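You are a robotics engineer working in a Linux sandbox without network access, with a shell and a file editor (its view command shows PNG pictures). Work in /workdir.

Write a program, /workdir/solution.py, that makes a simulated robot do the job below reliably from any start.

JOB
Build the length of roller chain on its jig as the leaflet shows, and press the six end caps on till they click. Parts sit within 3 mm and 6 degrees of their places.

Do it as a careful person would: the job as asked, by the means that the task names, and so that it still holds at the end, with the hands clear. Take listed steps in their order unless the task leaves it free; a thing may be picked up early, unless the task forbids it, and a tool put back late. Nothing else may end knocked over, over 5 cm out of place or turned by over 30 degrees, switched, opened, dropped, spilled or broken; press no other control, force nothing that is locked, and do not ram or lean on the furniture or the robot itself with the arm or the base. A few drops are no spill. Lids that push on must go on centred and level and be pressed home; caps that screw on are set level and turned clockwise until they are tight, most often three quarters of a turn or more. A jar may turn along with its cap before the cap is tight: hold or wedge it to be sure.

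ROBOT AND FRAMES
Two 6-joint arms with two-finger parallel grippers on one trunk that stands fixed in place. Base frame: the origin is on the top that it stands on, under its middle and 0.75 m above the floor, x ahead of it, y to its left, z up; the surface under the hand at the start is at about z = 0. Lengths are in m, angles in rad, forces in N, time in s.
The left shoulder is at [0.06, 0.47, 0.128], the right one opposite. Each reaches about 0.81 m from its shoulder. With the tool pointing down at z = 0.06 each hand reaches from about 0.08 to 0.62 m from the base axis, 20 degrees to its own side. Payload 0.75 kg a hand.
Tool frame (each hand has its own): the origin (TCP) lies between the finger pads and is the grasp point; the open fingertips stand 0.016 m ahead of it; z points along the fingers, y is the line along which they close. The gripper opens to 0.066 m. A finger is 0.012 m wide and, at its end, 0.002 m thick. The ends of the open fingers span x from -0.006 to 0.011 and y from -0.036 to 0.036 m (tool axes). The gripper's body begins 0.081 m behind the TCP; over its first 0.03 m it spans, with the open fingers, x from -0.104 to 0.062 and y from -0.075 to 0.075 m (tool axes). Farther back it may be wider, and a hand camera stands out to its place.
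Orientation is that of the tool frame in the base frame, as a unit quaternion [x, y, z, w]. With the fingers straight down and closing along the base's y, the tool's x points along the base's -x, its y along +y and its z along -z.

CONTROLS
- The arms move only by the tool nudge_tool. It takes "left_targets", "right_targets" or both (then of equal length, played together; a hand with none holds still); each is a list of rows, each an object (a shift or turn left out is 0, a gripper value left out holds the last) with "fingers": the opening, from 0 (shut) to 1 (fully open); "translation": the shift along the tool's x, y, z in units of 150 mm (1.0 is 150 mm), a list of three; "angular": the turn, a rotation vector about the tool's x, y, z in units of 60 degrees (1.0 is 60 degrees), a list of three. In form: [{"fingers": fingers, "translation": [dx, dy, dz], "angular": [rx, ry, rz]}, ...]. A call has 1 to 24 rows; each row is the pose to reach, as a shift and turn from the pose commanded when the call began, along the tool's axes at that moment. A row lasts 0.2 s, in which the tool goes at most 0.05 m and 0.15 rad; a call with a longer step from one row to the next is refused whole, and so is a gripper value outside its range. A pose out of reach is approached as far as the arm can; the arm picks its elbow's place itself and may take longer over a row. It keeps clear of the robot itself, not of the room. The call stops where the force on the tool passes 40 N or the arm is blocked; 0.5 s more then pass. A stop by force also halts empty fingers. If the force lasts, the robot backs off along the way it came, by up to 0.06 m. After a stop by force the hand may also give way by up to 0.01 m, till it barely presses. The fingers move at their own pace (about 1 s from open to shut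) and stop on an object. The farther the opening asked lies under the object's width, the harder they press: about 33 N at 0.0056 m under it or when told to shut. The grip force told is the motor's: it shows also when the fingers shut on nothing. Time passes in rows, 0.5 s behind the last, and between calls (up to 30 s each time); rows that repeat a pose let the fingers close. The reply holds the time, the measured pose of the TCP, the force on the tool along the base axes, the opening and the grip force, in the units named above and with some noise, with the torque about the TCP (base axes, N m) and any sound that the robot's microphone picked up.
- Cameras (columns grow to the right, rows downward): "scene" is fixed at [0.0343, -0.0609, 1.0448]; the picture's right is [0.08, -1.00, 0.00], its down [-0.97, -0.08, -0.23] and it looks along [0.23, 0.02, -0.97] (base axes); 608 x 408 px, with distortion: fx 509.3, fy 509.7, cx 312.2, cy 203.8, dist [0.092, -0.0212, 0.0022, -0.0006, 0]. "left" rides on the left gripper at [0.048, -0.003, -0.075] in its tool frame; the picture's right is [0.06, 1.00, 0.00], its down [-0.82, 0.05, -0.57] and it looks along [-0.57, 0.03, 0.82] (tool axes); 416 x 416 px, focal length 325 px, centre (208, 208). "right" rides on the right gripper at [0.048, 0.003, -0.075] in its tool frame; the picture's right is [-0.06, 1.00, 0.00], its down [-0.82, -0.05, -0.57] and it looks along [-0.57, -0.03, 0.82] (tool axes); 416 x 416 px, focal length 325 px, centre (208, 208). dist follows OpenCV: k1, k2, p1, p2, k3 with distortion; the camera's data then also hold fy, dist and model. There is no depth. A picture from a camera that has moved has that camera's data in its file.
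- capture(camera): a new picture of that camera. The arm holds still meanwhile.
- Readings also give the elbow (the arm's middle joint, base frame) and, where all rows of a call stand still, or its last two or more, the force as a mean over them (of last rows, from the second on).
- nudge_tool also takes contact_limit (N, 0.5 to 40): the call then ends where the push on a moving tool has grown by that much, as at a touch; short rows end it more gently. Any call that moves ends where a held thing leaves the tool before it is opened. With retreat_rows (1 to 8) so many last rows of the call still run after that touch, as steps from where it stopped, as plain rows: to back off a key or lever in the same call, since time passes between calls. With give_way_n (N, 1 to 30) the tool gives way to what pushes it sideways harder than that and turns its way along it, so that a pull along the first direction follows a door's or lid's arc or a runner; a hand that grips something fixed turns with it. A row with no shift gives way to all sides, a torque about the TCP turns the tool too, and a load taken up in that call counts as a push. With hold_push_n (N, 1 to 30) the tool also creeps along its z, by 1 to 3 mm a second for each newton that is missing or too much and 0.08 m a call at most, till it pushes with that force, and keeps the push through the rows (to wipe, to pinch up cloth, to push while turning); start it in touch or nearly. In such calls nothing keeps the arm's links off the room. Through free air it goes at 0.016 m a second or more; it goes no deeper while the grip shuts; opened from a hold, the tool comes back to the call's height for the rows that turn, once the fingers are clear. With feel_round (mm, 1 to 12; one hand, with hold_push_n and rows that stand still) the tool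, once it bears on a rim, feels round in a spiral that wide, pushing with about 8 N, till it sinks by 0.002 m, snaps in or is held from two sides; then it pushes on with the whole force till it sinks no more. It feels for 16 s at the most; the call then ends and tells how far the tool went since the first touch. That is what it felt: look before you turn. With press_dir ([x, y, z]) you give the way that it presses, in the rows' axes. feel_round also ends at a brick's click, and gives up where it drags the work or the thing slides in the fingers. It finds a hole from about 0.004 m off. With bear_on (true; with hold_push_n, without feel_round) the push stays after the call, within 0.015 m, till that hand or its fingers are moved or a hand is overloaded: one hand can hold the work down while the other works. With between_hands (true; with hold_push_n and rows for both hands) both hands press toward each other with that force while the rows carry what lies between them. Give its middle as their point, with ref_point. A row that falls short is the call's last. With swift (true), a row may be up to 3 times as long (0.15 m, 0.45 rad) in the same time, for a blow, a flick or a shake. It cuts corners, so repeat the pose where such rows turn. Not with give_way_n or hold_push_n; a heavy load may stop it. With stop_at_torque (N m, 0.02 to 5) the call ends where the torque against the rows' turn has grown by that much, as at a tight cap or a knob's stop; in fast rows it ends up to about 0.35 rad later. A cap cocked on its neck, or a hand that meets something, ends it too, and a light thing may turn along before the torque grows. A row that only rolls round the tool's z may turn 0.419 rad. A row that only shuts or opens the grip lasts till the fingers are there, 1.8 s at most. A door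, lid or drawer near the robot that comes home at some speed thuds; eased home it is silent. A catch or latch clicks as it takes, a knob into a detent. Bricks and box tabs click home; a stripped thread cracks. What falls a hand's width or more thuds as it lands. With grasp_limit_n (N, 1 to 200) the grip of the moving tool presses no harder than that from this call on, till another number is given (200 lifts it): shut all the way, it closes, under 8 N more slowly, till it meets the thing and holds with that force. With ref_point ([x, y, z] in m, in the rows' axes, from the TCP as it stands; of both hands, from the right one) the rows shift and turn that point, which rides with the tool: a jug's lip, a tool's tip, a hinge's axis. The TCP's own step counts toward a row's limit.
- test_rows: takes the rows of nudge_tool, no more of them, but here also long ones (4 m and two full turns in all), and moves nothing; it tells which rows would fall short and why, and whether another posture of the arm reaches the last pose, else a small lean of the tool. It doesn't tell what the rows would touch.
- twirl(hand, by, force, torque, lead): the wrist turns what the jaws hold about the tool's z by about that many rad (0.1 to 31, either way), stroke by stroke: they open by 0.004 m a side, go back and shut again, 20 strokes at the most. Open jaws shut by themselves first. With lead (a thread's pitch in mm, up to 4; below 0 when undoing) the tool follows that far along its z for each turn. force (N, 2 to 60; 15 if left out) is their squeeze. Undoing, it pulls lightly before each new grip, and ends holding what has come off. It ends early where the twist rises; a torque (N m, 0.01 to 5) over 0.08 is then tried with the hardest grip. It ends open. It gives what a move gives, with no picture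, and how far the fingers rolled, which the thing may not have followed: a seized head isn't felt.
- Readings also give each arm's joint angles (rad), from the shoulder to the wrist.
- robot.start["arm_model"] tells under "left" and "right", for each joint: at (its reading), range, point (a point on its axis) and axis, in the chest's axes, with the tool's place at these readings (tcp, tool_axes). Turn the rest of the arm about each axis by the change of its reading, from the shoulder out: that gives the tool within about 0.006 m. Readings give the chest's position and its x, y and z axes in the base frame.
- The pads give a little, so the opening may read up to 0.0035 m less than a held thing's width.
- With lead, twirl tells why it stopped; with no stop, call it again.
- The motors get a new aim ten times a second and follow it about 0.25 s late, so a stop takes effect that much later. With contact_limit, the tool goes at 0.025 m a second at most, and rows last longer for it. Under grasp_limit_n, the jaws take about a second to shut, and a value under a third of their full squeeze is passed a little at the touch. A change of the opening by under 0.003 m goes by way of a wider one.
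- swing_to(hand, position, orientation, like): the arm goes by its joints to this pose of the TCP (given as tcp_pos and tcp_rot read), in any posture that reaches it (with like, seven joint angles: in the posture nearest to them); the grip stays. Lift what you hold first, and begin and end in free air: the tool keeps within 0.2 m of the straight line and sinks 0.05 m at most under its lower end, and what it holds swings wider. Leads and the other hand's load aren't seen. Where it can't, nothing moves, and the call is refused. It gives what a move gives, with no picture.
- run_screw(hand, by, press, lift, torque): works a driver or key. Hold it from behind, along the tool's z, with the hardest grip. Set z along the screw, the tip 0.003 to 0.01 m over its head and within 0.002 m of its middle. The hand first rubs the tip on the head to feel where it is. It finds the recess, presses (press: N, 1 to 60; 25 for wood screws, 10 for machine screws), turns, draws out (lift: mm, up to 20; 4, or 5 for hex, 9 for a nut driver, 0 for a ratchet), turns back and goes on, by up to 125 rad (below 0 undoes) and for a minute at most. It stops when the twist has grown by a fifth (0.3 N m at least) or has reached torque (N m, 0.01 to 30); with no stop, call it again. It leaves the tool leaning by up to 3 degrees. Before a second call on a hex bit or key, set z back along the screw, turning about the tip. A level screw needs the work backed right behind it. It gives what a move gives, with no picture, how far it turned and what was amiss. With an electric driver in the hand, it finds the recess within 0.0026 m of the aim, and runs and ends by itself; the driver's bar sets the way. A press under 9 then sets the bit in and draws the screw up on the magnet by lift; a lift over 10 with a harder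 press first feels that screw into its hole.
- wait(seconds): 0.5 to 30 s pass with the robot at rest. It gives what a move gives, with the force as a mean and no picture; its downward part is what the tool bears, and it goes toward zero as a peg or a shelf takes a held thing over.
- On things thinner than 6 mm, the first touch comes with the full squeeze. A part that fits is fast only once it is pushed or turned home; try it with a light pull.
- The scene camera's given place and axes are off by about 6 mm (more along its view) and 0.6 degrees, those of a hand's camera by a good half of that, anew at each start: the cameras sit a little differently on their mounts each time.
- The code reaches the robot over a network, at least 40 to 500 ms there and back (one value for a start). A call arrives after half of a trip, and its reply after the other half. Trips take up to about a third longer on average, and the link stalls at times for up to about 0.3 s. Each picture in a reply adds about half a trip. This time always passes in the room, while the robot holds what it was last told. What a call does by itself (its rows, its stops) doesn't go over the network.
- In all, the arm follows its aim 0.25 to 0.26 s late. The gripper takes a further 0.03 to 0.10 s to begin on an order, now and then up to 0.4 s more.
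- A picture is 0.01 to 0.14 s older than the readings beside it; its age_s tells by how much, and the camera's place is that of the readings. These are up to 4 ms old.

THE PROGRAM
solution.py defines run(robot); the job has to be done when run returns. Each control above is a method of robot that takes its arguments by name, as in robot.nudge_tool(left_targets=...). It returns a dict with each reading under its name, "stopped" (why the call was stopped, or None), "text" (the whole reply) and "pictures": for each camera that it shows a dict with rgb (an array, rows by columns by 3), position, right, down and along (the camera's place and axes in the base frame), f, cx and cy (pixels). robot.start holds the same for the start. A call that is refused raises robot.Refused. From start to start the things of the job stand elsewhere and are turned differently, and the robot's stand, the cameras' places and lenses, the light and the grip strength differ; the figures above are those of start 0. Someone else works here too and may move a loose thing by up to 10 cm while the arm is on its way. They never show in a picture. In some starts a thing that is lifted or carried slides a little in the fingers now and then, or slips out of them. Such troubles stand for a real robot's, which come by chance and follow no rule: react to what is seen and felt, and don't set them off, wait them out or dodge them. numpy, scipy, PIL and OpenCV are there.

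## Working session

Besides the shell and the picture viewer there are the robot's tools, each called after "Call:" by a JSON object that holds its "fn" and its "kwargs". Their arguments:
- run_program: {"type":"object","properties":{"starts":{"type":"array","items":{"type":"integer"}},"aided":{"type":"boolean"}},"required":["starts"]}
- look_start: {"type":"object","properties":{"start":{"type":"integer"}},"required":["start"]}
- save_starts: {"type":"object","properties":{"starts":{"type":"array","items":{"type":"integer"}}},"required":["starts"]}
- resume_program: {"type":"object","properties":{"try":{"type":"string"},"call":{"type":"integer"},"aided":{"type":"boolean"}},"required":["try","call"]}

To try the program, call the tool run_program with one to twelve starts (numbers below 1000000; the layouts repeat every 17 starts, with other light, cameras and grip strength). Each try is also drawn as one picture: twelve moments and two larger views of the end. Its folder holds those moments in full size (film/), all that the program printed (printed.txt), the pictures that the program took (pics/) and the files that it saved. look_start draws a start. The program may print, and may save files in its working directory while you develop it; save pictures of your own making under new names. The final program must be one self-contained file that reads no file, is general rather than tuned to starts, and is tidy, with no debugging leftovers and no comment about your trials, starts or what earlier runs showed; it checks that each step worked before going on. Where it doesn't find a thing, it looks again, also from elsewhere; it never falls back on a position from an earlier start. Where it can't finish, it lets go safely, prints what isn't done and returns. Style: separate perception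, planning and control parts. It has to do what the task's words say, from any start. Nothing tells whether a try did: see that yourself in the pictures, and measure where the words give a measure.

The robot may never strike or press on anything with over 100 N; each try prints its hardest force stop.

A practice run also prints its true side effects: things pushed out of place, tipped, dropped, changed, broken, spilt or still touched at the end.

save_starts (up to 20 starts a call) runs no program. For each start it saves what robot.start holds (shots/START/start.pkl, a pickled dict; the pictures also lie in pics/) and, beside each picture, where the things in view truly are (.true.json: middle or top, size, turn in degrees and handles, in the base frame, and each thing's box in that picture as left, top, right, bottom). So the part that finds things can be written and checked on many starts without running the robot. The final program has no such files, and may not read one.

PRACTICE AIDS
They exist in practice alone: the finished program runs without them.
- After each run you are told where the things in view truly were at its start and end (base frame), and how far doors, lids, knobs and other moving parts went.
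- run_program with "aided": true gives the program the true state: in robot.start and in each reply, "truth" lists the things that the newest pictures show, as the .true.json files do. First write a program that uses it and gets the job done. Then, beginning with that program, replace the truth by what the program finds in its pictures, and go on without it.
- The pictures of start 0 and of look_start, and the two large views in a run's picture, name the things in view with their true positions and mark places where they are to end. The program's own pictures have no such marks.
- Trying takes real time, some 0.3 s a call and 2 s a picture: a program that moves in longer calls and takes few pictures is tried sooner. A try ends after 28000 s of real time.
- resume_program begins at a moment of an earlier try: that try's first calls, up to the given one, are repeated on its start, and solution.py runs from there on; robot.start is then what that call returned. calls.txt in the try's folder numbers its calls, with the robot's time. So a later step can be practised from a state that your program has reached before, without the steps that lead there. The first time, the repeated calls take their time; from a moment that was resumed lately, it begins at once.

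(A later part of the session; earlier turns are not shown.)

```bash
cd /workdir; ls runs/035_start323; cat runs/035_start323/calls.txt | cut -c1-220 | head -120
```

```text
calls.txt
film
film.png
pics
printed.txt
solution.py
1 1.0 s nudge_tool
2 2.1 s nudge_tool
3 3.5 s nudge_tool
4 5.4 s nudge_tool
5 5.5 s capture
6 8.2 s nudge_tool
7 8.3 s capture
8 14.0 s nudge_tool
9 15.3 s nudge_tool
10 15.5 s capture
11 18.4 s nudge_tool
12 18.6 s capture
13 20.6 s nudge_tool
14 20.8 s capture
15 26.7 s nudge_tool
16 32.2 s nudge_tool
17 34.7 s nudge_tool
18 34.9 s capture
19 39.9 s nudge_tool
20 40.1 s capture
21 43.7 s nudge_tool
22 43.9 s capture
23 48.5 s nudge_tool
24 48.6 s capture
25 52.2 s nudge_tool
26 52.4 s capture
27 56.0 s nudge_tool
28 56.2 s capture
29 59.0 s nudge_tool
30 59.2 s capture
31 64.8 s nudge_tool
32 66.7 s nudge_tool
33 66.9 s capture
34 68.9 s nudge_tool
35 69.1 s capture
36 71.9 s nudge_tool
37 72.1 s capture
38 75.8 s nudge_tool
39 75.9 s capture
40 80.1 s nudge_tool
41 82.2 s nudge_tool
42 82.4 s capture
43 84.2 s nudge_tool
44 84.4 s capture
45 88.0 s nudge_tool
46 88.2 s capture
47 92.8 s nudge_tool
48 93.0 s capture
49 97.4 s nudge_tool
50 97.6 s capture
51 100.0 s nudge_tool
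52 100.2 s capture
53 104.9 s nudge_tool
54 105.0 s capture
55 107.5 s nudge_tool
56 107.6 s capture
57 110.0 s nudge_tool
58 110.2 s capture
59 113.0 s nudge_tool
60 113.2 s capture
61 115.4 s nudge_tool
62 115.6 s capture
63 119.2 s nudge_tool
64 119.4 s capture
65 125.0 s nudge_tool
66 126.9 s nudge_tool
67 127.0 s capture
68 129.5 s nudge_tool
69 129.6 s capture
70 131.8 s nudge_tool
71 132.0 s capture
72 137.6 s nudge_tool
73 141.1 s nudge_tool
74 141.3 s capture
75 161.2 s nudge_tool
76 165.2 s nudge_tool
77 169.6 s nudge_tool
78 169.8 s capture
79 176.2 s nudge_tool
80 177.6 s nudge_tool
81 177.8 s capture
82 184.2 s nudge_tool
83 187.0 s nudge_tool
84 187.4 s capture
85 190.3 s nudge_tool
86 190.5 s capture
87 194.1 s nudge_tool
88 194.3 s capture
89 198.9 s nudge_tool
90 199.1 s capture
91 202.6 s nudge_tool
92 202.8 s capture
93 205.8 s nudge_tool
94 206.0 s capture
95 208.2 s nudge_tool
96 208.4 s capture
97 213.2 s nudge_tool
98 218.1 s nudge_tool
99 218.3 s capture
100 224.7 s nudge_tool
101 226.6 s nudge_tool
102 226.8 s capture
103 232.9 s nudge_tool
104 233.1 s capture
105 235.5 s nudge_tool
106 235.7 s capture
107 240.8 s nudge_tool
108 241.0 s capture
109 244.3 s nudge_tool
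110 244.4 s capture
111 250.6 s nudge_tool
112 250.8 s capture
113 256.1 s nudge_tool
114 256.3 s capture
115 260.2 s nudge_tool
116 260.4 s capture
117 294.8 s nudge_tool
118 299.2 s nudge_tool
119 299.4 s capture
120 304.8 s nudge_tool
```

View /workdir/runs/035_start323/film.png

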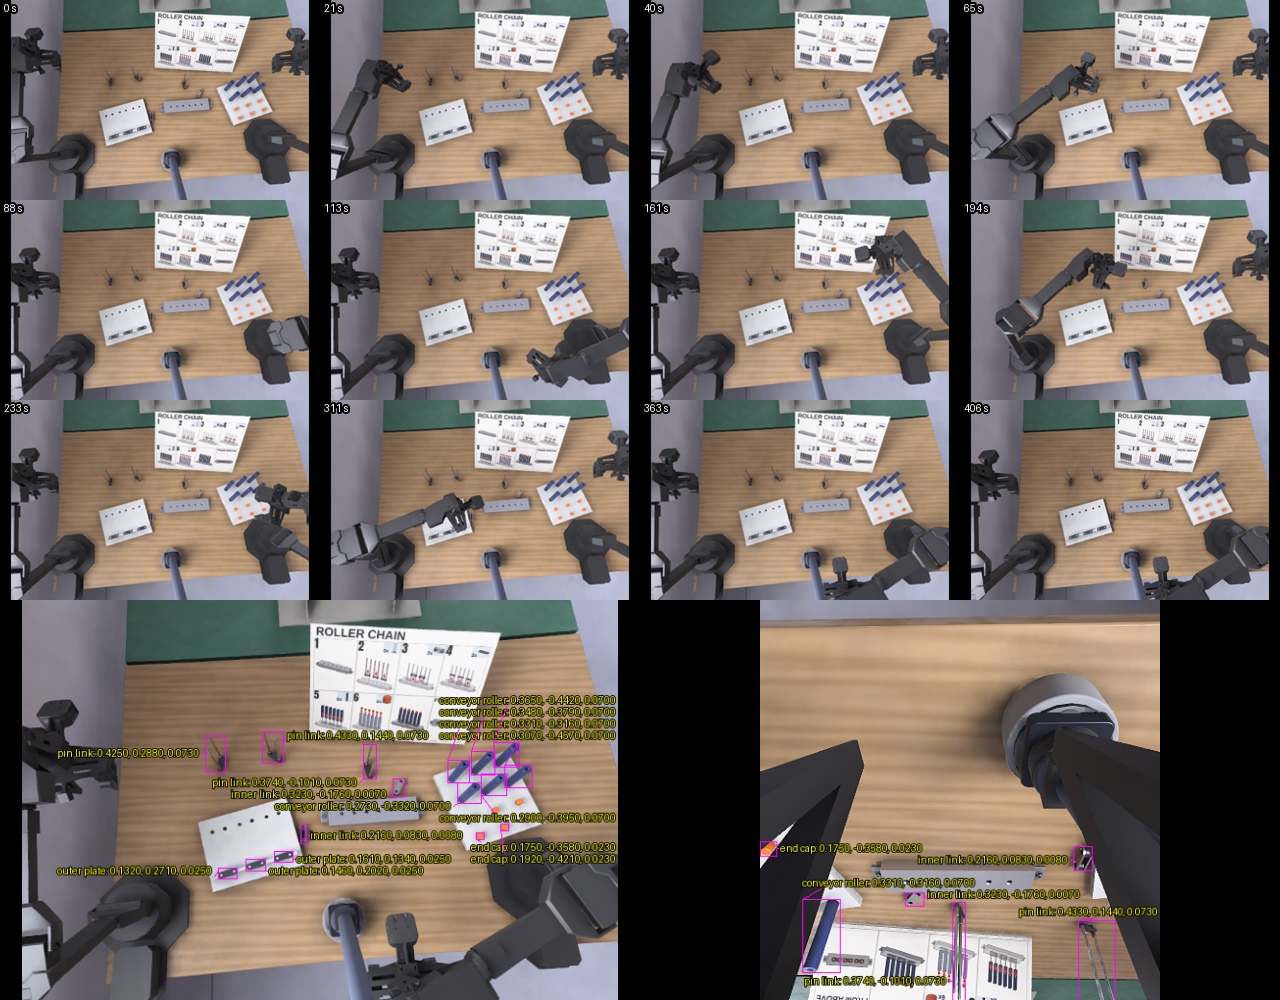

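```bash
cd /workdir; wc -l src/*; grep -n "stopped on the way" src/*; cat dev/build.sh
```

```text
   109 src/a_geometry.py
   127 src/b_shape.py
   181 src/c_models.py
    95 src/d_kinematics.py
   270 src/e_vision.py
    59 src/f_calibration.py
   351 src/g_find.py
   135 src/h_planning.py
   243 src/hh_moves.py
   157 src/i_control.py
   199 src/j_hand.py
   259 src/k_job.py
  2185 total
src/j_hand.py:43:            expect(self.follow(in_rows(self.kin, postures, 0.012)), 'stopped on the way up')
src/j_hand.py:52:                expect(self.follow(path, None if self.held else opening), 'stopped on the way')
src/j_hand.py:60:        expect(self.follow(in_rows(self.kin, postures, 0.015)), 'stopped on the way down')
#!/bin/bash
cd /workdir
export LC_ALL=C
if [ "$1" = final ]; then cat src/*.py | grep -v '^ *note(' > solution.py
elif [ "$1" = inject ]; then cat src/*.py dev/devwrap.py dev/inject.py > solution.py
else cat src/*.py dev/devwrap.py > solution.py; fi
python -c "import solution" && wc -l solution.py
```

```bash
cd /workdir; cat src/i_control.py src/j_hand.py
```

```text
# ======================================================================================================
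# Control: the arms
# ======================================================================================================

DRAG = np.array([0.003, 0.008, 0.0065, 0.002, 0.0015, 0.001])       # how far a sliding joint trails its aim
STICK = np.array([0.0055, 0.014, 0.012, 0.0055, 0.0055, 0.0055])    # how far it may lie from it at rest
ROW_SHIFT, ROW_TURN, MOST_ROWS = 0.15, np.pi / 3, 24


class Arm:
    """Moves one hand to true poses. It keeps count of how far each motor's aim leads its joint (the slack)."""

    def __init__(self, rig, kinematics):
        self.rig, self.kin, self.side = rig, kinematics, kinematics.side
        self.q, self.slack = np.zeros(6), np.zeros(6)
        self.opening = FULL_OPENING
        self.balked = False         # whether the last move fell short because the robot keeps clear of itself

    def read(self, reply):
        turn = Rotation.from_quat(reply[self.side + '_tcp_rot']).as_matrix()
        self.moved_to(self.kin.refine(np.delete(reply[self.side + '_joint angles'], 2),
                                      np.array(reply[self.side + '_tcp_pos']), turn, 0.001))
        self.opening = reply[self.side + '_opening']

    def moved_to(self, q):
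        self.slack, self.q = self.slack - (q - self.q) * self.q.any(), q

    def look(self):
        picture = self.rig.call('capture', camera=self.side)['pictures'][self.side]
        T = camera_pose(picture) @ inverse(self.kin.given_mount)
        self.moved_to(self.kin.refine(self.q, T[:3, 3], T[:3, :3], 0.0001))
        return View(picture, self.kin, self.q, self.opening)

    @property
    def tool(self):
        return self.kin.tool(self.q)

    def send(self, aims, opening=None, touching=False):
        """Plays these joint aims, one a row. Returns whether the call ran to its end."""
        start, before = inverse(self.kin.read_pose(self.q + self.slack)), self.q
        rows = []
        for aim in aims:
            twist = to_twist(start @ self.kin.read_pose(aim))
            rows.append({'translation': (twist[:3] / ROW_SHIFT).tolist(), 'angular': (twist[3:] / ROW_TURN).tolist()})
            if opening is not None:
                rows[-1]['fingers'] = float(np.clip(opening / FULL_OPENING, 0, 1))
        reply = self.rig.call('nudge_tool', **{self.side + '_targets': rows})
        self.balked = "meet the robot's body" in reply['text']
        if reply['stopped'] or 'out of reach' in reply['text']:
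            self.slack = np.zeros(6)
            return False
        self.slack = aims[-1] - self.q
        if not touching:
            way, last = np.sign(self.q - before), aims[-1] - aims[max(len(aims) - 3, 0)]
            slid = (np.abs(self.q - before) > 0.0025) & (way * last >= 0)
            self.slack = np.clip(self.slack + 0.45 * slid * (way * DRAG - self.slack), -1.2 * STICK, 1.2 * STICK)
        return True

    def follow(self, path, opening=None, touching=False):
        """Goes along a path of joint angles. Where the robot balks, it goes on a little farther from the arm's base."""
        for _ in range(5):
            if self.lead(path, opening, touching):
                return True
            if not self.balked:
                break
            away = 2 * MM * unit((self.tool[:3, 3] - self.kin.shoulder) * [1, 1, 0])
            rest = path[norm(np.array(path) - self.q).argmin():]
            path = [self.kin.solve(shifted(self.kin.tool(q), away), False) for q in rest]
        return False

    def lead(self, path, opening, touching):
        """Goes through these joint angles, one a row, leading each joint by its drag."""
        for first in range(0, len(path), MOST_ROWS - 1):
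            aims, at, lead = [], self.q, self.slack
            for q in path[first:first + MOST_ROWS - 1]:
                moving = np.abs(q - at) > 0.25 * DRAG + 0.0007
                lead = np.where(moving, np.sign(q - at) * DRAG, lead if aims else 0)
                at = np.where(moving, q, at)
                aims.append(q + lead)
            if not self.send(aims + aims[-1:], opening, touching):
                return False
        return True

    def line(self, goal, step, touching=False):
        """A straight move, in rows of this length."""
        start = self.tool
        twist = to_twist(inverse(start) @ goal)
        count = int(np.ceil(max(norm(twist[:3]) / step, norm(twist[3:]) / 0.1, 1)))
        path = [self.kin.solve(between(start, goal, (i + 1) / count), False) for i in range(count)]
        return self.follow(path, None, touching)

    def miss(self, goal, points, dip=False):
        """How far points that ride with the tool lie from where the goal puts them; with dip, as they will
        lie once the shoulder alone has brought them to the goal's height."""
        q = self.q + (self.dip_to(goal, points) if dip else 0)
        return carry(self.kin.tool(q), points) - carry(goal, points)

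    def dip_to(self, goal, points):
        """The shoulder's turn that brings the points to the goal's height."""
        shoulder = np.array([0, 0.01, 0, 0, 0, 0])
        now, turned, wanted = (carry(T, points)[:, 2].mean()
                               for T in (self.tool, self.kin.tool(self.q + shoulder), goal))
        return shoulder * (wanted - now) / (turned - now)

    def aim(self, goal, points):
        """Brings the points over their places with the wrist alone, whose steps are the finest."""
        urge = np.zeros(3)
        for within in np.linspace(0.35, 1.2, 18) * MM:
            miss = self.miss(goal, points, True)[:, :2]
            if norm(miss).max() < within:
                break
            now = carry(self.tool, points)
            slopes = np.array([(carry(self.kin.tool(self.q + 1e-3 * step), points) - now)[:, :2].ravel() / 1e-3
                               for step in np.eye(6)[3:]]).T
            turn = np.linalg.solve(slopes.T @ slopes + 0.008 ** 2 * np.eye(3), -slopes.T @ miss.ravel())
            moving = np.abs(turn) * np.abs(slopes).max(0) > 0.4 * within
            lead = np.sign(turn) * np.maximum(np.abs(turn) + DRAG[3:], 0.6 * STICK[3:]) + urge * (urge * turn > 0)
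            before = self.q
            self.send([self.q + np.r_[0, 0, 0, lead * moving]] * 2)
            stuck = moving & (np.sign(turn) * (self.q - before)[3:] < 0.3 * np.abs(turn))
            urge = np.where(stuck, urge * (urge * turn > 0) + 0.0013 * np.sign(turn), 0.5 * urge)

    def dip(self, goal, points, urge=1.0):
        """Lowers the points to the goal's height with the shoulder alone, so that the aim is kept. An arm that is
        stretched far sticks more, and needs more urge."""
        turn = self.dip_to(goal, points)
        count = min(int(abs(self.miss(goal, points)[:, 2].mean()) / (1.5 * MM)) + 2, MOST_ROWS - 1)
        lead = np.sign(turn) * DRAG * urge
        return self.send([self.q + lead + turn * min(i + 1, count) / count for i in range(count + 1)], touching=True)

    def relax(self):
        """Takes the motors' aims back to where the joints are, so that the hand no longer presses on anything."""
        self.send([self.q] * 2, touching=True)

    def set_fingers(self, opening):
        self.send([self.q + self.slack] * 2, opening, True)


class Rig:
    """The robot: both arms, kept up to date with every reply."""

    def __init__(self, robot, arm_type=Arm):
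        self.robot, self.clicks = robot, 0
        self.arms = [arm_type(self, Kinematics(side)) for side in SIDES]
        for arm in self.arms:
            arm.read(robot.start)
            arm.kin.given_mount = inverse(arm.kin.read_pose(arm.q)) @ camera_pose(robot.start['pictures'][arm.side])

    def call(self, name, **arguments):
        reply = getattr(self.robot, name)(**arguments)
        if 'left_tcp_pos' in reply:
            for arm in self.arms:
                arm.read(reply)
        self.clicks += 'snap' in str(reply.get('heard'))
        return reply


# ======================================================================================================
# Control: what a hand can do
# ======================================================================================================

PARKED = np.array([0.29, 0.45, 0.3])
LOOK_HEIGHT = 0.205
PAD_GIVE, SHUT = 1.2 * MM, 0.7 * MM
ENTERED = 4.5 * MM          # a part that has gone down so far is past the pins' tips or the holes' chamfers
WELL_ON = 20 * MM           # one that has gone down so far stays on its pins when it is let go
# Where to try next, beside the slot, when a part doesn't go on.
ENTRY_SHIFTS = np.vstack([np.zeros((2, 3)), 1.6 * MM * circle(np.array([0, 3, 1, 4, 2, 5]) * 60 * DEG),
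                          3 * MM * circle(np.array([0, 4, 2, 6, 1, 5, 3, 7]) * 45 * DEG)])


class Setback(Exception):
    """A step didn't work out."""


def expect(condition, complaint):
    if not condition:
        raise Setback(complaint)


def feet(shape, T):
    """The points of a part that first meet the jig or the pins when it comes down to this pose."""
    return np.array([[x * MM, 0, shape.high[2] * (T[2, 2] < -0.5)] for x in ([0] if shape.round else [PIN_X, -PIN_X])])


class Hand(Arm):
    """An arm that looks about, takes parts up and puts them down."""

    def __init__(self, rig, kinematics):
        super().__init__(rig, kinematics)
        self.held = None        # the part in the fingers, as a Thing in the tool's frame
        self.grasp = None       # how it was taken
        self.parked = False

    def rise(self):
        postures = rise(self.kin, self.q, hand_balls(self.opening, self.held), CLEAR_HEIGHT + 0.01)
        if len(postures) > 2:
            expect(self.follow(in_rows(self.kin, postures, 0.012)), 'stopped on the way up')

    def travel(self, goals, things, opening=FULL_OPENING):
        """Goes to the first of these postures to which there is a free way. Returns whether there was one."""
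        self.rise()
        for q in goals:
            path = route(self.kin, self.q, q, hand_balls(self.opening if self.held else opening, self.held), things)
            if path is not None:
                self.parked = False
                expect(self.follow(path, None if self.held else opening), 'stopped on the way')
                return True
        return False

    def come_down(self, T, things, opening):
        """Travels to above this pose and goes straight down to it."""
        postures = rise(self.kin, self.kin.solve(T, False), hand_balls(opening, self.held), CLEAR_HEIGHT + 0.01)[::-1]
        expect(self.travel(postures[:1], things, opening), 'no free way')
        expect(self.follow(in_rows(self.kin, postures, 0.015)), 'stopped on the way down')

    def park(self, things):
        q = self.kin.solve(pose(PARKED * [1, -self.kin.sign, 1], hand_turn(0, 0)))
        expect(self.parked or self.travel([q], things), 'no free way')
        self.parked = True

    def look_at(self, target, things, earlier, height=LOOK_HEIGHT, **options):
        """A list with a view of the target from a new side; empty if there is no place to look from."""
        earlier = [view for view in earlier if norm(view.eye - target) < SIGHT_RANGE and view.shows(target[None])[0]]
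        places = itertools.islice(viewpoints(self.kin, self.q, target, height, things, earlier, **options), 3)
        return [self.look()] if self.travel(places, things) else []

    def look_round(self, target, things, **options):
        views = self.look_at(target, things, [], **options)
        return views + self.look_at(target, things, views, **options)

    def settle(self, goal, points, above=4 * MM, below=0.0):
        """Comes to just above the goal, aims the points at their places and lowers them to it, or beyond."""
        expect(self.line(shifted(goal, (above + 6 * MM) * UP), 6 * MM) and self.line(shifted(goal, above * UP), 2 * MM),
               'stopped close to the goal')
        self.aim(goal, points)
        expect(self.dip(shifted(goal, -below * UP), points) or self.balked, 'stopped at the goal')

    def take(self, goal, grasp, shape):
        """Closes the open fingers on the part at this pose of the tool. A part that is taken with the very
        fingertips lies flat on something, and they go down till they touch that."""
        pads = grasp.pinch + np.outer([0.5, -0.5], [0, max(grasp.width, 0.03), 0])
        self.settle(goal, pads)
        miss, urge = self.miss(goal, pads).mean(0), 1.0
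        for _ in range(4):
            note('settled', miss * 1000)
            if not (1.5 * MM < abs(miss[2]) < 6 * MM or norm(miss[:2]) > 2.2 * MM):
                break
            self.aim(goal, pads)
            self.dip(goal, pads, urge)
            before, miss = miss, self.miss(goal, pads).mean(0)
            urge = urge + 0.6 if miss[2] * before[2] > 0.6 * before[2] ** 2 else 1.0
        expect(norm(np.r_[miss[:2], max(miss[2], 0)]) < 3.5 * MM, 'the fingers do not get down to the %s' % shape.name)
        if grasp.at_tips:
            self.dip(shifted(goal, (max(miss[2], 0) - 3.5 * MM) * UP), pads)
            self.relax()
        wide = self.opening
        self.set_fingers(0)
        note('take', 'miss', self.miss(goal, pads).mean(0) * 1000, 'open', self.opening * 1000)
        if abs(self.opening + PAD_GIVE - grasp.width) > 2.5 * MM:
            self.set_fingers(wide)
            raise Setback('the fingers did not close on the %s' % shape.name)
        pinch = pose(grasp.pinch)
        askew = to_twist(inverse(self.tool @ pinch) @ goal @ pinch) * [1, 0, 1, 0, 1, 0]    # the pads true up the rest
        self.held, self.grasp = Thing(shape, pinch @ from_twist(askew) @ inverse(grasp.pose @ pinch)), grasp

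    def still_holds(self):
        """Whether the fingers' opening allows that they hold the part; of a very thin one it tells nothing."""
        return self.held is not None and (self.opening > SHUT or self.grasp.width < 4 * MM)

    def look_at_load(self):
        """Finds how the part lies in the fingers. Returns whether the picture and their opening bear that out."""
        expect(self.still_holds(), 'the %s has left the fingers' % self.held.shape.name)
        seen = in_hand(self.look(), self.held, self.grasp.pinch)
        note('in hand', round(seen.share, 2), to_twist(pose(-self.grasp.pinch) @ seen.pose @ self.grasp.pose @ pose(self.grasp.pinch)) * [1000, 1000, 1000, 57, 57, 57])
        enough = DOUBTFUL - 0.08 * (seen.strayed(self.held.pose) < 1.5 * MM)
        sure = seen.share > enough and abs(self.opening + PAD_GIVE - self.grasp.width) < 4 * MM
        if sure:
            self.held = seen
        return sure

    def check_hold(self):
        expect(self.look_at_load(), 'the %s does not show in the fingers' % self.held.shape.name)

    def goal(self, T, height=0.0):
        """The tool's pose that puts the held part so far above this pose."""
        return shifted(T, height * UP) @ inverse(self.held.pose)

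    def feet(self, T):
        """The held part's feet, in the tool's frame."""
        return carry(self.held.pose, feet(self.held.shape, T))

    def height_over(self, T):
        """How far the held part's highest foot is above where this pose has it."""
        return self.miss(self.goal(T), self.feet(T))[:, 2].max()

    def enter(self, entry):
        """Tries to start the held part on the pins, or in the holes, from this pose. Returns whether it went on."""
        self.settle(self.goal(entry), self.feet(entry), 3 * MM, 7 * MM)
        note('dip', self.miss(self.goal(entry), self.feet(entry)) * 1000)
        before = np.inf
        for urge in (1.3, 1.6, 1.9):        # for as long as it gets on
            height = self.height_over(entry)
            if not -ENTERED - MM < height < before - MM:
                break
            if height > 0.7 * MM:
                self.aim(self.goal(entry), self.feet(entry))
            self.dip(self.goal(entry, -12 * MM), self.feet(entry), urge)
            before = height
        if not self.rig.clicks:
            self.check_hold()
        note('enter', self.miss(self.goal(entry), self.feet(entry)) * 1000)
        return self.rig.clicks > 0 or self.height_over(entry) < -ENTERED

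    def put_on(self, T, depth, short):
        """Starts the held part so far above this pose and takes it down to it, or so far short of it. A cap has to
        click and any other part has to go well down; else it is lifted off for another try."""
        self.rig.clicks = 0
        for shift in ENTRY_SHIFTS:
            entry = shifted(T, shift + depth * UP)
            entered = self.enter(entry)
            if entered and self.held.shape is END_CAP:
                entered = self.press(self.goal(T))
            elif entered:
                self.slide_down(self.goal(T, short or -1.5 * MM))
                entered = self.height_over(T) < max(depth - WELL_ON, 6 * MM)
            if entered:
                return
            self.line(shifted(self.tool, max(14 * MM, 9 * MM - self.height_over(entry)) * UP), 4 * MM)
            self.check_hold()
        raise Setback('the %s does not go on' % self.held.shape.name)

    def slide_down(self, goal):
        """Goes down to this pose of the tool, for as long as what it bears on gives way."""
        start = self.tool[2, 3] - goal[2, 3]
        for level in np.linspace(start, 0, max(int(np.ceil(start / 0.016)), 0) + 1)[1:]:
            free = self.line(shifted(goal, level * UP), 4 * MM, touching=True)
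            if not free or self.tool[2, 3] - goal[2, 3] > level + 8 * MM:
                break
        note('slid', start * 1000, self.miss(goal, np.zeros((1, 3)))[0] * 1000)

    def press(self, goal):
        """Presses beyond the goal, harder each time, till a click is heard. Returns whether it was."""
        for beyond in np.arange(2, 24, 3) * MM:
            if self.rig.clicks or not self.line(shifted(goal, -beyond * UP), 2 * MM, touching=True):
                break
        note('press', beyond * 1000, self.miss(goal, np.zeros((1, 3)))[0] * 1000)
        return self.rig.clicks > 0

    def release(self, opening):
        self.relax()
        self.set_fingers(opening)
        self.held = None
        self.rise()
```

```bash
cd /workdir; cat src/k_job.py; sed -n 120,200p runs/035_start323/calls.txt | tr '\n' ';'
```

```text
# ======================================================================================================
# The job
# ======================================================================================================

# What to keep clear of before the table has been seen: the parts, and wherever the leaflet and the wall may be.
UNSEEN_PARTS = Thing(block_shape('parts', 700, 1400, 165), pose([0.3, 0, 0]))
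UNSEEN_LEAFLET = Thing(block_shape('leaflet', 300, 640, 340), pose([0.41, 0, 0], rot_y(12 * DEG)) @ pose([0.15, 0, 0]))
WALL = block_shape('wall', 1500, 200, 1000)
SWEEP = [(0.45, 0.54), (0.3, 0.54), (0.21, 0.54), (0.21, 0.42), (0.3, 0.42), (0.45, 0.42), (0.45, 0.3), (0.3, 0.3),
         (0.17, 0.33), (0.07, 0.28), (0.15, 0.18), (0.3, 0.18), (0.45, 0.18), (0.45, 0.06), (0.3, 0.06), (0.15, 0.06)]
MOST_SETBACKS = 6           # in a row, with no part added to the chain between them
MOST_MOVES = 45
SEARCHES = (4, 7, 10)       # at how many odd spots each further search for a part that is lacking has a closer look


class Job:
    def __init__(self, robot):
        self.robot, self.rig = robot, Rig(robot, Hand)
        self.hands = self.rig.arms
        self.kins = [hand.kin for hand in self.hands]
        self.scene = None
        self.shunned = []           # the poses of the tool at which something went wrong
        self.latest = None          # the part that was last set down on its way, and its slot
        self.doubted = []           # the things that have seemed to be gone from their places

    def obstacles(self, unsure=False):
        if self.scene is None:
            return [UNSEEN_PARTS, UNSEEN_LEAFLET, Thing(WALL, pose([0.3, 0.72, 0]))]
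        return self.scene.things + [Thing(WALL, pose([0.3, self.scene.jig.pose[1, 3] + 0.78, 0]))] \
            + [UNSEEN_PARTS] * unsure + [UNSEEN_LEAFLET] * (self.scene.leaflet is None)

    def use(self, kin):
        """The hand of this arm, once the other one is out of its way."""
        for hand in self.hands:
            if hand.kin is not kin:
                hand.park(self.obstacles())
        return self.hands[self.kins.index(kin)]

    def look_over(self, targets, views):
        """Adds a view of each target, taken by the nearer hand."""
        for kin in self.kins:
            for target in targets:
                if (target[1] < 0) == (kin.side == 'right'):
                    views += self.use(kin).look_at(target, self.obstacles(True), views)

    def look_round(self, kin, target, **options):
        """Views of the target from two sides, by this arm's camera or, if that cannot get there, by the other's."""
        views = []
        for kin in sorted(self.kins, key=lambda other: other is not kin):
            views = views or self.use(kin).look_round(target, self.obstacles(), **options)
        return views

    def calibrate(self, views):
        """Finds the jig and the arms' errors, with more views of the jig from all sides."""
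        sightings = [(view, local) for view in views if abs(view.eye[1]) < 0.35
                     for local in [sight_jig(view)] if local is not None]
        expect(sightings, 'the jig does not show')
        for kin, turn in itertools.product(self.kins, range(9)):
            jig = rough_calibration(sightings, self.kins)
            for view in views:
                view.place(view.nudge)
            target, height = carry(jig.pose, [0.02 * (-1) ** turn, 0, 0.02]), LOOK_HEIGHT + 0.045 * (turn % 3 == 2)
            for view in self.use(kin).look_at(target, self.obstacles(), [view for view in views if view.kin is kin],
                                              height, tilts=(5, 20, 35, 48), roll_worth=0.5):
                views.append(view)
                sightings += [(view, local) for local in [sight_jig(view)] if local is not None]
        jig = rough_calibration(sightings, self.kins)
        fine_calibration(views, [jig], self.kins)
        scene = Scene(jig)
        scene.find_fixtures(views)
        fine_calibration(views, scene.fixtures, self.kins)
        shares = [support([view for view, _ in sightings if view.kin is kin], jig)[0] for kin in self.kins]
        note('calibrated', len(sightings), shares, jig.pose[:3, 3] * 1000, heading(jig.pose) / DEG)
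        expect(min(shares) > SURE, 'the views of the jig do not agree')
        self.scene = Scene(jig)
        note('errors', {kin.side: kin.errors.tolist() for kin in self.kins}, jig.pose.tolist())

    def survey(self):
        """Finds out where everything is."""
        jitter = CHANCE.uniform(-0.02, 0.02, 2) * bool(self.scene)
        views = []
        self.look_over([np.r_[(spot + jitter) * [1, side], 0] for side in (1, -1) for spot in SWEEP], views)
        if self.scene is None:
            self.calibrate(views)
        scene = self.scene
        scene.find_fixtures(views)
        scene.forget_moved_parts(views)
        scene.find_parts(views)
        for slot in scene.due:
            if slot.tried and scene.lacks(slot.shape):
                slot.filled = self.looks_seated(slot)
        if any(slot.shape in (PIN_LINK, INNER_LINK) for slot in scene.due):
            for slot in scene.slots:        # pin links stand loose till they are tied together
                slot.checked &= slot.shape is not PIN_LINK
        for most in SEARCHES:
            note('found', [sum(part.shape is step[0] for part in scene.loose) for step in STEPS], len(scene.trays))
            if scene.complete:
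                break
            twice = [spot for spot in scene.spots(views)[:most] for _ in range(2)]
            self.look_over(twice + scene.blind_spots(views)[:6], views)
            scene.find_parts(views)
            scene.find_odd_parts(views)

    def plan(self):
        """The next move, planned for the part as it shows from close by, and those views of it."""
        move = plan_step(self.kins, self.scene, self.obstacles(), self.shunned, self.latest)
        expect(move is not None, 'no %s is found within reach' % self.scene.due[0].shape.name)
        if move.part in self.scene.slots:
            move.part = self.scene.vacate(move.part)
        part, slot, before = move.part, move.slot, move.part.pose
        views = self.look_round(move.kin, part.middle, tilts=(14, 26, 38))
        strays = [thing for thing in self.scene.strays(views) if thing not in self.doubted]
        self.doubted += strays
        expect(not strays, 'something has moved: ' + ', '.join(thing.shape.name for thing in strays))
        expect(views and self.scene.follow(views, part), 'the %s is not where it was' % part.shape.name)
        note('side', round(part.share, 2), to_twist(inverse(before) @ part.pose) * [1000, 1000, 1000, 57, 57, 57])
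        if part.strayed(before) > 4 * MM:
            move = plan_part(self.kins, part, slot, [], self.obstacles(), self.shunned)
            expect(move.kin is not None, 'the %s cannot be reached' % part.shape.name)
        return move, views

    def pick(self, hand, move, views):
        part, hold = move.part, move.start.hold(move.kin, move.grasp)
        grip = inverse(move.start.pose) @ hold.pose @ move.grasp.pose
        self.shunned.append((hand.side, part.pose @ grip))
        hand.come_down(shifted(part.pose @ grip, 0.028 * UP), self.obstacles(), hold.opening)
        close, before = hand.look(), part.pose
        self.scene.follow(views + [close], part)
        share, amount = support([close], part, self.scene.things)
        note('close', round(part.share, 2), round(share, 2), int(amount), to_twist(inverse(before) @ part.pose) * [1000, 1000, 1000, 57, 57, 57])
        expect((share > DOUBTFUL or amount < 15) and part.strayed(before) < 7 * MM,
               'the %s is not as it seemed' % part.shape.name)
        hand.take(part.pose @ grip, move.grasp, part.shape)
        self.scene.loose.remove(part)
        expect(hand.line(shifted(hand.tool, 0.028 * UP), 4 * MM), 'stopped while lifting')
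        self.shunned.pop()

    def bring(self, hand, move):
        """Brings the held part over the move's end. Returns the hold there, as the part now lies in the fingers."""
        hold = move.end.hold(move.kin, move.grasp)
        hand.come_down(hand.goal(hold.pose, move.end.lift), self.obstacles(), hand.opening)
        expect(hand.look_at_load() or move.end.slot is None,
               'the %s does not show in the fingers' % hand.held.shape.name)
        hold = move.end.try_hold(hand.kin, hold.pose, inverse(hand.held.pose), hold.opening, 2 * MM)
        expect(hold.pose is not None, 'the %s lies badly in the fingers' % hand.held.shape.name)
        return hold

    def set_down(self, hand, move):
        hold = self.bring(hand, move)
        part = Thing(hand.held.shape, hold.pose)
        self.scene.loose.append(part)
        try:
            hand.settle(hand.goal(hold.pose, hold.short), hand.feet(hold.pose), below=1.5 * MM)
        finally:
            hand.release(hold.opening)
        return part

    def insert(self, hand, move):
        slot = move.slot
        slot.tried, slot.checked = True, False
        self.shunned.append((hand.side, hand.goal(move.end.hold(move.kin, move.grasp).pose)))
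        hold = self.bring(hand, move)
        hand.put_on(hold.pose, slot.depth, hold.short)
        self.shunned.pop()
        slot.filled, slot.home = True, self.rig.clicks > 0
        hand.release(hold.opening)

    def looks_seated(self, slot):
        """Looks from two sides whether there is a part on the slot's seat."""
        kin = min(self.hands, key=lambda hand: hand.parked).kin
        return self.scene.seated(self.look_round(kin, slot.middle, tilts=(38, 50), across=slot.pose[:3, 0]), slot)

    def press_home(self, slot):
        move = plan_press(self.kins, slot, self.obstacles())
        if move.kin is not None:
            hand, hold = self.use(move.kin), move.end.hold(move.kin, move.grasp)
            seated = hold.pose @ move.grasp.pose
            note('PRESS', slot.name, hand.side, round(move.cost, 1), hold.short * 1000)
            hand.come_down(shifted(seated, move.end.lift * UP), self.obstacles(), 0.0)
            self.rig.clicks = 0
            hand.settle(shifted(seated, (slot.depth + 2 * MM) * UP), move.grasp.pinch[None])
            hand.slide_down(shifted(seated, (hold.short or -4 * MM) * UP))
            if slot.shape is END_CAP:
                slot.home = hand.press(seated)
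            hand.release(0.0)

    def check(self, slot):
        """Sees that the part in the slot is on its seat, and that a cap has clicked; presses on it if not."""
        for pressed in range(3):
            seated = self.looks_seated(slot)
            slot.home = seated and (slot.home or slot.shape is not END_CAP)
            if slot.home or pressed == 2:
                break
            self.press_home(slot)
        slot.filled, slot.checked = seated, True
        expect(slot.filled, '%s is not in its place' % slot.name)

    def move_part(self):
        move, views = self.plan()
        hand = self.use(move.kin)
        note('MOVE', move.slot.name, hand.side, round(move.cost, 1), move.part.middle * 1000, 'slot' if move.end.slot else move.end.pose[:3, 3] * 1000, 'w', move.grasp.width * 1000, 'lean', round(np.arccos(-move.grasp.pose[2, 2]) / DEG), 'at', carry(move.grasp.pose, move.grasp.pinch) * 1000, 'deep', move.grasp.pinch[2] * 1000)
        self.pick(hand, move, views)
        if move.end.slot is None:
            self.latest = self.set_down(hand, move), move.slot
        else:
            self.insert(hand, move)

    def recover(self):
        """Gets the hands empty and clear."""
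        for hand in self.hands:
            hand.relax()
            if hand.still_holds():
                hand.rise()
                move = plan_set_down(hand.kin, hand.held, hand.grasp.width, hand.tool, self.obstacles())
                expect(move.kin is not None, 'no place to set the %s down' % hand.held.shape.name)
                self.set_down(hand, move)
            hand.held = None
            hand.rise()

    def build(self):
        self.survey()
        for _ in range(MOST_MOVES):
            for slot in self.scene.slots:
                if slot.filled and not slot.checked:
                    self.check(slot)
            if not self.scene.due:
                break
            self.move_part()

    def finish(self):
        self.recover()
        for hand in self.hands:
            hand.park(self.obstacles())

    def attempt(self, *actions):
        """Takes the actions in turn. Returns whether all of them worked out."""
        try:
            for action in actions:
                action()
            return True
        except (Setback, self.robot.Refused) as setback:
            print('Setback:', setback)
            note('SETBACK', setback)
            return False

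    def run(self):
        setbacks = most_placed = 0
        while setbacks < MOST_SETBACKS and not self.attempt(self.recover, self.build):
            placed = sum(slot.filled for slot in self.scene.slots) if self.scene else 0
            setbacks, most_placed = 1 if placed > most_placed else setbacks + 1, max(placed, most_placed)
        any(self.attempt(self.finish) for _ in range(3))
        undone = [slot.name for slot in self.scene.slots if not slot.home] if self.scene else ['the whole chain']
        print('Not done: ' + ', '.join(undone) if undone else 'The chain is built.')


def run(robot):
    Job(robot).run()
120 304.8 s nudge_tool;121 305.0 s capture;122 310.7 s nudge_tool;123 311.8 s nudge_tool;124 312.0 s capture;125 314.9 s nudge_tool;126 315.1 s capture;127 319.5 s nudge_tool;128 319.7 s capture;129 325.4 s nudge_tool;130 327.3 s nudge_tool;131 327.5 s capture;132 332.2 s nudge_tool;133 336.6 s nudge_tool;134 336.7 s capture;135 341.2 s nudge_tool;136 341.4 s capture;137 344.2 s nudge_tool;138 345.1 s nudge_tool;139 346.0 s nudge_tool;140 346.9 s nudge_tool;141 347.8 s nudge_tool;142 348.9 s nudge_tool;143 350.0 s nudge_tool;144 351.5 s nudge_tool;145 352.4 s nudge_tool;146 353.3 s nudge_tool;147 354.2 s nudge_tool;148 355.1 s nudge_tool;149 356.2 s nudge_tool;150 357.2 s nudge_tool;151 358.6 s nudge_tool;152 359.5 s nudge_tool;153 360.4 s nudge_tool;154 361.4 s nudge_tool;155 362.2 s nudge_tool;156 363.4 s nudge_tool;157 364.4 s nudge_tool;158 365.6 s nudge_tool;159 366.5 s nudge_tool;160 367.4 s nudge_tool;161 368.3 s nudge_tool;162 369.2 s nudge_tool;163 370.3 s nudge_tool;164 371.5 s nudge_tool;165 372.8 s nudge_tool;166 373.8 s nudge_tool;167 374.6 s nudge_tool;168 375.6 s nudge_tool;169 376.5 s nudge_tool;170 377.6 s nudge_tool;171 378.6 s nudge_tool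;172 380.1 s nudge_tool;173 381.0 s nudge_tool;174 381.9 s nudge_tool;175 382.8 s nudge_tool;176 383.7 s nudge_tool;177 384.8 s nudge_tool;178 385.9 s nudge_tool;179 387.5 s nudge_tool;180 388.4 s nudge_tool;181 389.3 s nudge_tool;182 390.2 s nudge_tool;183 391.1 s nudge_tool;184 392.2 s nudge_tool;185 393.3 s nudge_tool;186 394.7 s nudge_tool;187 395.6 s nudge_tool;188 396.5 s nudge_tool;189 397.4 s nudge_tool;190 398.3 s nudge_tool;191 399.4 s nudge_tool;192 400.4 s nudge_tool;193 401.9 s nudge_tool;194 402.8 s nudge_tool;195 403.7 s nudge_tool;196 404.6 s nudge_tool;197 405.4 s nudge_tool;
```

```bash
cd /workdir; cat src/d_kinematics.py src/h_planning.py; cat dev/devwrap.py
```

```text
# ======================================================================================================
# Kinematics
# ======================================================================================================

SIDES = ('left', 'right')
UPPER_ARM = np.array([0.0595, 0.0, 0.3])
FOREARM, HAND_LENGTH, WRIST_REACH = 0.3, 0.2, 0.592
JOINT_LOW = np.array([-2.9, -1.72, 0.1, -2.8, 0.2, -2.9])
JOINT_HIGH = np.array([2.9, 1.17, 3.02, 2.8, 2.12, 2.9])
FULL_OPENING = 0.066


class Kinematics:
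    """One arm's joints, and how its true hand and camera stand off from what the motors read."""

    # Spread of the errors: camera mount (6), joint zeros (6), the arm's stand (6).
    SPREAD = np.r_[3 * MM, 3 * MM, 6 * MM, [0.005] * 3, 0.015, 0.02, 0.02, 0.05, 0.05, 0.05, [3 * MM] * 3, [0.008] * 3]

    def __init__(self, side):
        self.side = side
        self.sign = 1.0 if side == 'right' else -1.0
        self.shoulder = np.array([0.06, -0.47 * self.sign, 0.128])
        self.errors = np.zeros(18)
        self.given_mount = np.eye(4)

    def chain(self, q):
        """The tool's pose, and a point on each joint's axis with that axis."""
        R1 = rot_z(self.sign * q[0])
        elbow = self.shoulder + R1 @ rot_y(q[1]) @ UPPER_ARM
        R3 = R1 @ rot_y(q[1] + q[2])
        wrist = elbow + FOREARM * R3[:, 2]
        R5 = R3 @ rot_z(self.sign * q[3]) @ rot_y(q[4])
        tool = pose(wrist + HAND_LENGTH * R5[:, 2], R5 @ rot_z(self.sign * q[5]))
        points = np.array([self.shoulder, self.shoulder, elbow, wrist, wrist, wrist])
        axes = np.array([self.sign * UP, R1[:, 1], R1[:, 1], self.sign * R3[:, 2], R5[:, 1], self.sign * R5[:, 2]])
        return tool, points, axes

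    def read_pose(self, q):
        return self.chain(q)[0]

    def jacobian(self, q):
        tool, points, axes = self.chain(q)
        return np.vstack([np.cross(axes, tool[:3, 3] - points).T, axes.T])

    def stand(self):
        return pose(self.shoulder) @ from_twist(self.errors[12:]) @ pose(-self.shoulder)

    def tool(self, q):
        return self.stand() @ self.read_pose(q + self.errors[6:12])

    def mount(self):
        return self.given_mount @ from_twist(self.errors[:6])

    def camera(self, q):
        return self.tool(q) @ self.mount()

    def camera_by_errors(self, q):
        """How the camera moves, as a twist in its own frame, with each of the errors."""
        _, points, axes = self.chain(q + self.errors[6:12])
        to_camera = adjoint(inverse(self.camera(q)) @ self.stand())
        return np.hstack([np.eye(6), to_camera @ np.vstack([np.cross(points, axes).T, axes.T]),
                          to_camera @ adjoint(pose(self.shoulder))])

    def refine(self, q, position, turn, turn_noise):
        """Joint angles that agree with the coarse angle readings and with the finer readings of the pose."""
        read = self.read_pose(q)
        miss = np.r_[position - read[:3, 3], Rotation.from_matrix(turn @ read[:3, :3].T).as_rotvec()]
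        weights = np.r_[[1 / (0.12 * MM)] * 3, [1 / turn_noise] * 3]
        A = np.vstack([self.jacobian(q) * weights[:, None], np.eye(6) / 0.001])
        return q + np.linalg.lstsq(A, np.r_[miss * weights, np.zeros(6)], rcond=None)[0]

    def solve(self, T, checked=True):
        """The joint readings that bring the true tool to this pose, or None if it is out of reach."""
        T = inverse(self.stand()) @ T
        wrist = T[:3, 3] - HAND_LENGTH * T[:3, 2] - self.shoulder
        upper, distance = norm(UPPER_ARM), norm(wrist)
        if checked and not (0.13 < distance < WRIST_REACH and np.hypot(wrist[0], wrist[1]) > 0.03):
            return None
        crank = np.arctan2(UPPER_ARM[0], UPPER_ARM[2])
        bend = np.arccos(np.clip((distance ** 2 - upper ** 2 - FOREARM ** 2) / (2 * upper * FOREARM), -1, 1))
        waist = np.arctan2(wrist[1], wrist[0])
        lift = np.arctan2(np.hypot(wrist[0], wrist[1]), wrist[2]) - crank \
            - np.arctan2(FOREARM * np.sin(bend), upper + FOREARM * np.cos(bend))
        M = (rot_z(waist) @ rot_y(lift + bend + crank)).T @ T[:3, :3]
        q = np.array([self.sign * waist, lift, bend + crank, self.sign * np.arctan2(M[1, 2], M[0, 2]),
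                      np.arccos(np.clip(M[2, 2], -1, 1)), self.sign * np.arctan2(M[2, 1], -M[2, 0])])
        q -= self.errors[6:12]
        return q if not checked or (np.all(q > JOINT_LOW) and np.all(q < JOINT_HIGH)) else None


def hand_turn(azimuth, lean):
    """The fingers point down and lean towards the azimuth; the camera is behind them and looks that way."""
    return rot_z(azimuth) @ rot_y(np.pi - lean)


# ======================================================================================================
# Planning: room for the arms, routes and places to look from
# ======================================================================================================

# Balls that cover a finger and the hand's body, with a margin that grows away from the fingertips (mm, tool axes).
FINGER_BALLS = np.array([(x, y, z, radius) for z, far, near, y, radius in (
    (15.6, -1.2, 6.7, 1.0, 1.0), (12.5, -1.8, 6.8, 1.8, 2.2), (8, -2.6, 6.8, 2.9, 3.6), (2, -3.6, 6.9, 4.4, 5.2),
    (-6, -5, 7, 6.3, 7.2), (-16, -7, 7.2, 9, 9.5), (-28, -9.5, 8.5, 12.5, 12), (-44, -12, 11, 15.5, 15.5),
    (-63, -9, 9, 16, 19)) for x in (far, near)]) * MM
BODY_BALLS = np.array([(x, y, -90, 26) for x in (-9, 9) for y in (-62, -37, -12, 12, 37, 62)]
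                      + [(x, y, z, 31) for x, z in ((-72, -127), (-89, -114)) for y in (-7, 7)]
                      + [(0, 0, -125, 41), (0, 0, -165, 45), (0, 0, -200, 50), (51, 0, -80, 19), (34, 0, -82, 15),
                         (-46, 0, -132, 24), (-36, 0, -101, 21)]) * MM
FOREARM_RADIUS, UPPER_ARM_RADIUS = 0.05, 0.052
BASE_GUARD = post_shape('arm base', (103, 85))        # the robot keeps its fingers out of this,
GUARD_DOUBT = 22 * MM                                 # and in some postures up to so far from it
BODY_LEEWAY = 7 * MM                                  # by which the balls of the hand's body may reach into it
CLEAR_HEIGHT = 0.18         # nothing on the table but the leaflet reaches so high
SIGHT_ANGLE = 28 * DEG      # between the fingers and the middle of what they leave free of the picture


def hand_balls(opening, load=None):
    """Balls in the tool's frame; a load is a Thing whose pose is given in that frame."""
    finger = FINGER_BALLS + [0, opening / 2, 0, 0]
    balls = [finger, finger * [1, -1, 1, 1], BODY_BALLS]
    if load is not None:
        balls.append(np.column_stack([carry(load.pose, load.shape.balls[:, :3]), load.shape.balls[:, 3]]))
    return np.vstack(balls)


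def guard_room(kin, tools, balls):
    """For each of these read poses of the tool, the room that the hand has to what the robot keeps it out of."""
    guard = Thing(BASE_GUARD, pose([*kin.shoulder[:2], 0.1]))       # lifted off the table
    own = balls[:2 * len(FINGER_BALLS) + len(BODY_BALLS)]
    radii = own[:, 3] - BODY_LEEWAY * (np.arange(len(own)) >= 2 * len(FINGER_BALLS))
    return gaps(np.array([carry(T, own[:, :3]) for T in tools]) + 0.1 * UP, radii, [guard]).min(1)


def room(kin, path, balls, things):
    """For each posture of the path, the least room that hand and forearm have to the things and to the robot."""
    chains, things = [kin.chain(q) for q in path], list(things) + BODY[:1]
    elbows, wrists = (np.array([chain[1][i] for chain in chains]) for i in (2, 3))
    forearm = wrists[:, None] + np.linspace(0.2, 1, 5)[:, None] * (elbows - wrists)[:, None]
    true = np.array([carry(kin.tool(q), balls[:, :3]) for q in path])
    read = np.array([carry(chain[0], balls[:, :3]) for chain in chains])
    upper = np.array([rot_z(kin.sign * q[0]) @ rot_y(q[1]) @ UP for q in path])[:, None]
    along = np.clip(((read - kin.shoulder) * upper).sum(2), 0, UPPER_ARM[2])[..., None]
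    return np.min([gaps(true, balls[:, 3], things).min(1), guard_room(kin, [chain[0] for chain in chains], balls),
                   gaps(forearm, FOREARM_RADIUS, things).min(1),
                   (norm(read - kin.shoulder - along * upper) - balls[:, 3]).min(1) - UPPER_ARM_RADIUS], 0)


def strain(kin, q):
    """What a posture costs: near full stretch, a joint's end or a straight wrist the arm is less exact."""
    stretch = norm(kin.chain(q)[1][3] - kin.shoulder)
    spare = np.minimum(q - JOINT_LOW, JOINT_HIGH - q)
    return (max(stretch - 0.54, 0) / 0.035) ** 2 + (np.maximum(1 - spare / 0.12, 0) ** 2).sum() \
        + (max(0.6 - q[4], 0) / 0.3) ** 2


def within_reach(kin, T):
    """The joint angles for this pose; where it is out of reach, those for a pose nearer to the shoulder."""
    wrist = T[:3, 3] - HAND_LENGTH * T[:3, 2] - kin.shoulder
    out = np.hypot(wrist[0], wrist[1])
    most = np.sqrt(max((WRIST_REACH - 0.008) ** 2 - wrist[2] ** 2, 0.01))
    return np.clip(kin.solve(shifted(T, wrist * [1, 1, 0] * min(most / out - 1, 0)), False), JOINT_LOW, JOINT_HIGH)


def rise(kin, q, balls, height):
    """The postures from q up to where the hand and its load are wholly above this height. Close to the arm's base
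    they veer away from it."""
    T = kin.tool(q)
    lack = height - (carry(T, balls[:, :3])[:, 2] - balls[:, 3]).min()
    if lack <= 0:
        return [q]
    heights, away = np.linspace(0, lack, int(lack / 0.02) + 2)[1:], unit((T[:3, 3] - kin.shoulder) * [1, 1, 0])
    spare = guard_room(kin, [shifted(kin.read_pose(q), h * UP) for h in heights], balls)
    veers = np.minimum(1.3 * max(GUARD_DOUBT - spare.min(), 0), 0.5 * heights)
    return [q] + [within_reach(kin, shifted(T, h * UP + veer * away)) for h, veer in zip(heights, veers)]


def in_rows(kin, postures, step=0.03, turn=0.1):
    """A path through the postures, cut into rows that are no longer than this."""
    postures = np.array(postures)
    lengths = [0.0]
    for a, b in zip(postures, postures[1:]):
        twists = np.array([kin.jacobian(q) @ (b - a) for q in (a, (a + b) / 2, b)])
        lengths.append(lengths[-1] + max(norm(twists[:, :3]).max() / step, norm(twists[:, 3:]).max() / turn,
                                         np.abs(b - a).max() / turn / 1.5, 1e-6))
    marks = np.linspace(0, lengths[-1], int(np.ceil(lengths[-1])) + 1)[1:]
    return np.column_stack([np.interp(marks, lengths, joint) for joint in postures.T])


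def route(kin, start, goal, balls, things):
    """Rows that go up, over everything and down to the goal, or None. Close postures are joined directly."""
    def clear(postures, margin, floor):
        path = in_rows(kin, postures, 0.012, 0.06)
        lowest = min((carry(kin.tool(q), balls[:, :3])[:, 2] - balls[:, 3]).min() for q in path)
        ends = room(kin, [postures[0], postures[-1]], balls, things).min()
        return lowest > floor and room(kin, path, balls, things).min() > min(margin, ends - 0.002)

    if norm(kin.tool(start)[:3, 3] - kin.tool(goal)[:3, 3]) < 0.06 and clear([start, goal], 0.012, 0):
        return in_rows(kin, [start, goal])
    up, down = rise(kin, start, balls, CLEAR_HEIGHT + 0.01), rise(kin, goal, balls, CLEAR_HEIGHT + 0.01)[::-1]
    for attempt in range(150):
        stray = min(attempt, 30) / 30 * (CHANCE.normal(size=6) * [0.3, 0.25, 0.3, 0.4, 0.4, 0.6] - [0, 0.3, 0, 0, 0, 0])
        over = [up[-1], np.clip((up[-1] + down[0]) / 2 + stray, JOINT_LOW, JOINT_HIGH), down[0]]
        if clear(over, 0.015, CLEAR_HEIGHT - 0.012):
            return in_rows(kin, up + over + down)
    return None


def viewpoints(kin, q_now, target, height, things, earlier, tilts=(8, 22, 36), roll_worth=0.0, across=(0, 0, 0)):
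    """Postures with the hand at this height from which the camera sees the target, best first: from another side
    than in the earlier views, as much across the given direction as it can, and with one of the tilts if it can."""
    options = []
    for azimuth, tilt in grid(np.arange(-180, 180, 22.5), [*tilts, max(tilts) + 12]) * DEG:
        turn = hand_turn(azimuth, tilt - SIGHT_ANGLE)
        sight = turn @ [-np.sin(SIGHT_ANGLE), 0, np.cos(SIGHT_ANGLE)]
        to_eye = turn @ kin.mount()[:3, 3]
        eye = target + sight * (height + to_eye[2] - target[2]) / sight[2]
        q = kin.solve(pose(eye - to_eye, turn))
        if q is not None:
            news = min([angle_between(sight, target - view.eye)
                        + roll_worth * angle_between(turn[:, 1], view.tool[:3, 1]) for view in earlier]
                       + [0.7 + roll_worth])
            hidden = any(thing.hides(target[None], eye, 0.004)[0] for thing in things
                         if thing.distance(target[None])[0] > 0.012)
            effort = 0.05 * np.abs(q - q_now).max() + 0.1 * strain(kin, q)
            unfit = 2 * (sight @ across) ** 2 + hidden + 0.6 * (tilt > (max(tilts) + 1) * DEG)
            options.append((effort + unfit - news + 0.04 * CHANCE.random(), tuple(q)))
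    balls = hand_balls(FULL_OPENING)
    return (np.array(q) for _, q in sorted(options) if room(kin, [np.array(q)], balls, things)[0] > 0.012)


# ---- development logging (not part of the final program) ----
import pickle as _pickle, time as _time, traceback as _traceback
_run = run


class _Logged:
    def __init__(self, robot):
        self._robot, self.start, self.Refused = robot, robot.start, robot.Refused
        self._file, self.count = open('log.pkl', 'wb'), 0
        self._put('start', {}, robot.start)
        globals()['DEV'] = self

    def _put(self, name, arguments, reply):
        reply = dict(reply)
        reply['pictures'] = {k: dict(p, rgb=cv2.imencode('.png', np.asarray(p['rgb'], np.uint8))[1].tobytes())
                             for k, p in reply.get('pictures', {}).items()}
        if reply.get('truth'): self.truth = reply['truth']
        _pickle.dump((name, arguments, reply), self._file); self._file.flush()

    def __getattr__(self, name):
        def call(**arguments):
            reply = getattr(self._robot, name)(**arguments)
            self.count += 1
            self._put(name, arguments, reply)
            if reply.get('stopped') or 'out of reach' in reply['text']:
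                note('   !!', reply.get('stopped'), [l for l in reply['text'].split('\n') if 'out of reach' in l])
            if reply.get('heard'): note('   heard', reply['heard'])
            return reply
        return call


_notes = None


def note(*a):
    global _notes
    if _notes is None: _notes = open('notes.txt', 'w')
    print('#%d' % DEV.count, *a, file=_notes, flush=True)


def run(robot):
    np.set_printoptions(suppress=True, linewidth=200, precision=1)
    t0, c0 = _time.time(), _time.process_time()
    logged = _Logged(robot)
    try: _run(logged)
    except Exception: note(_traceback.format_exc()); raise
    finally: print('calls %d real %.0f cpu %.0f' % (logged.count, _time.time() - t0, _time.process_time() - c0))
```

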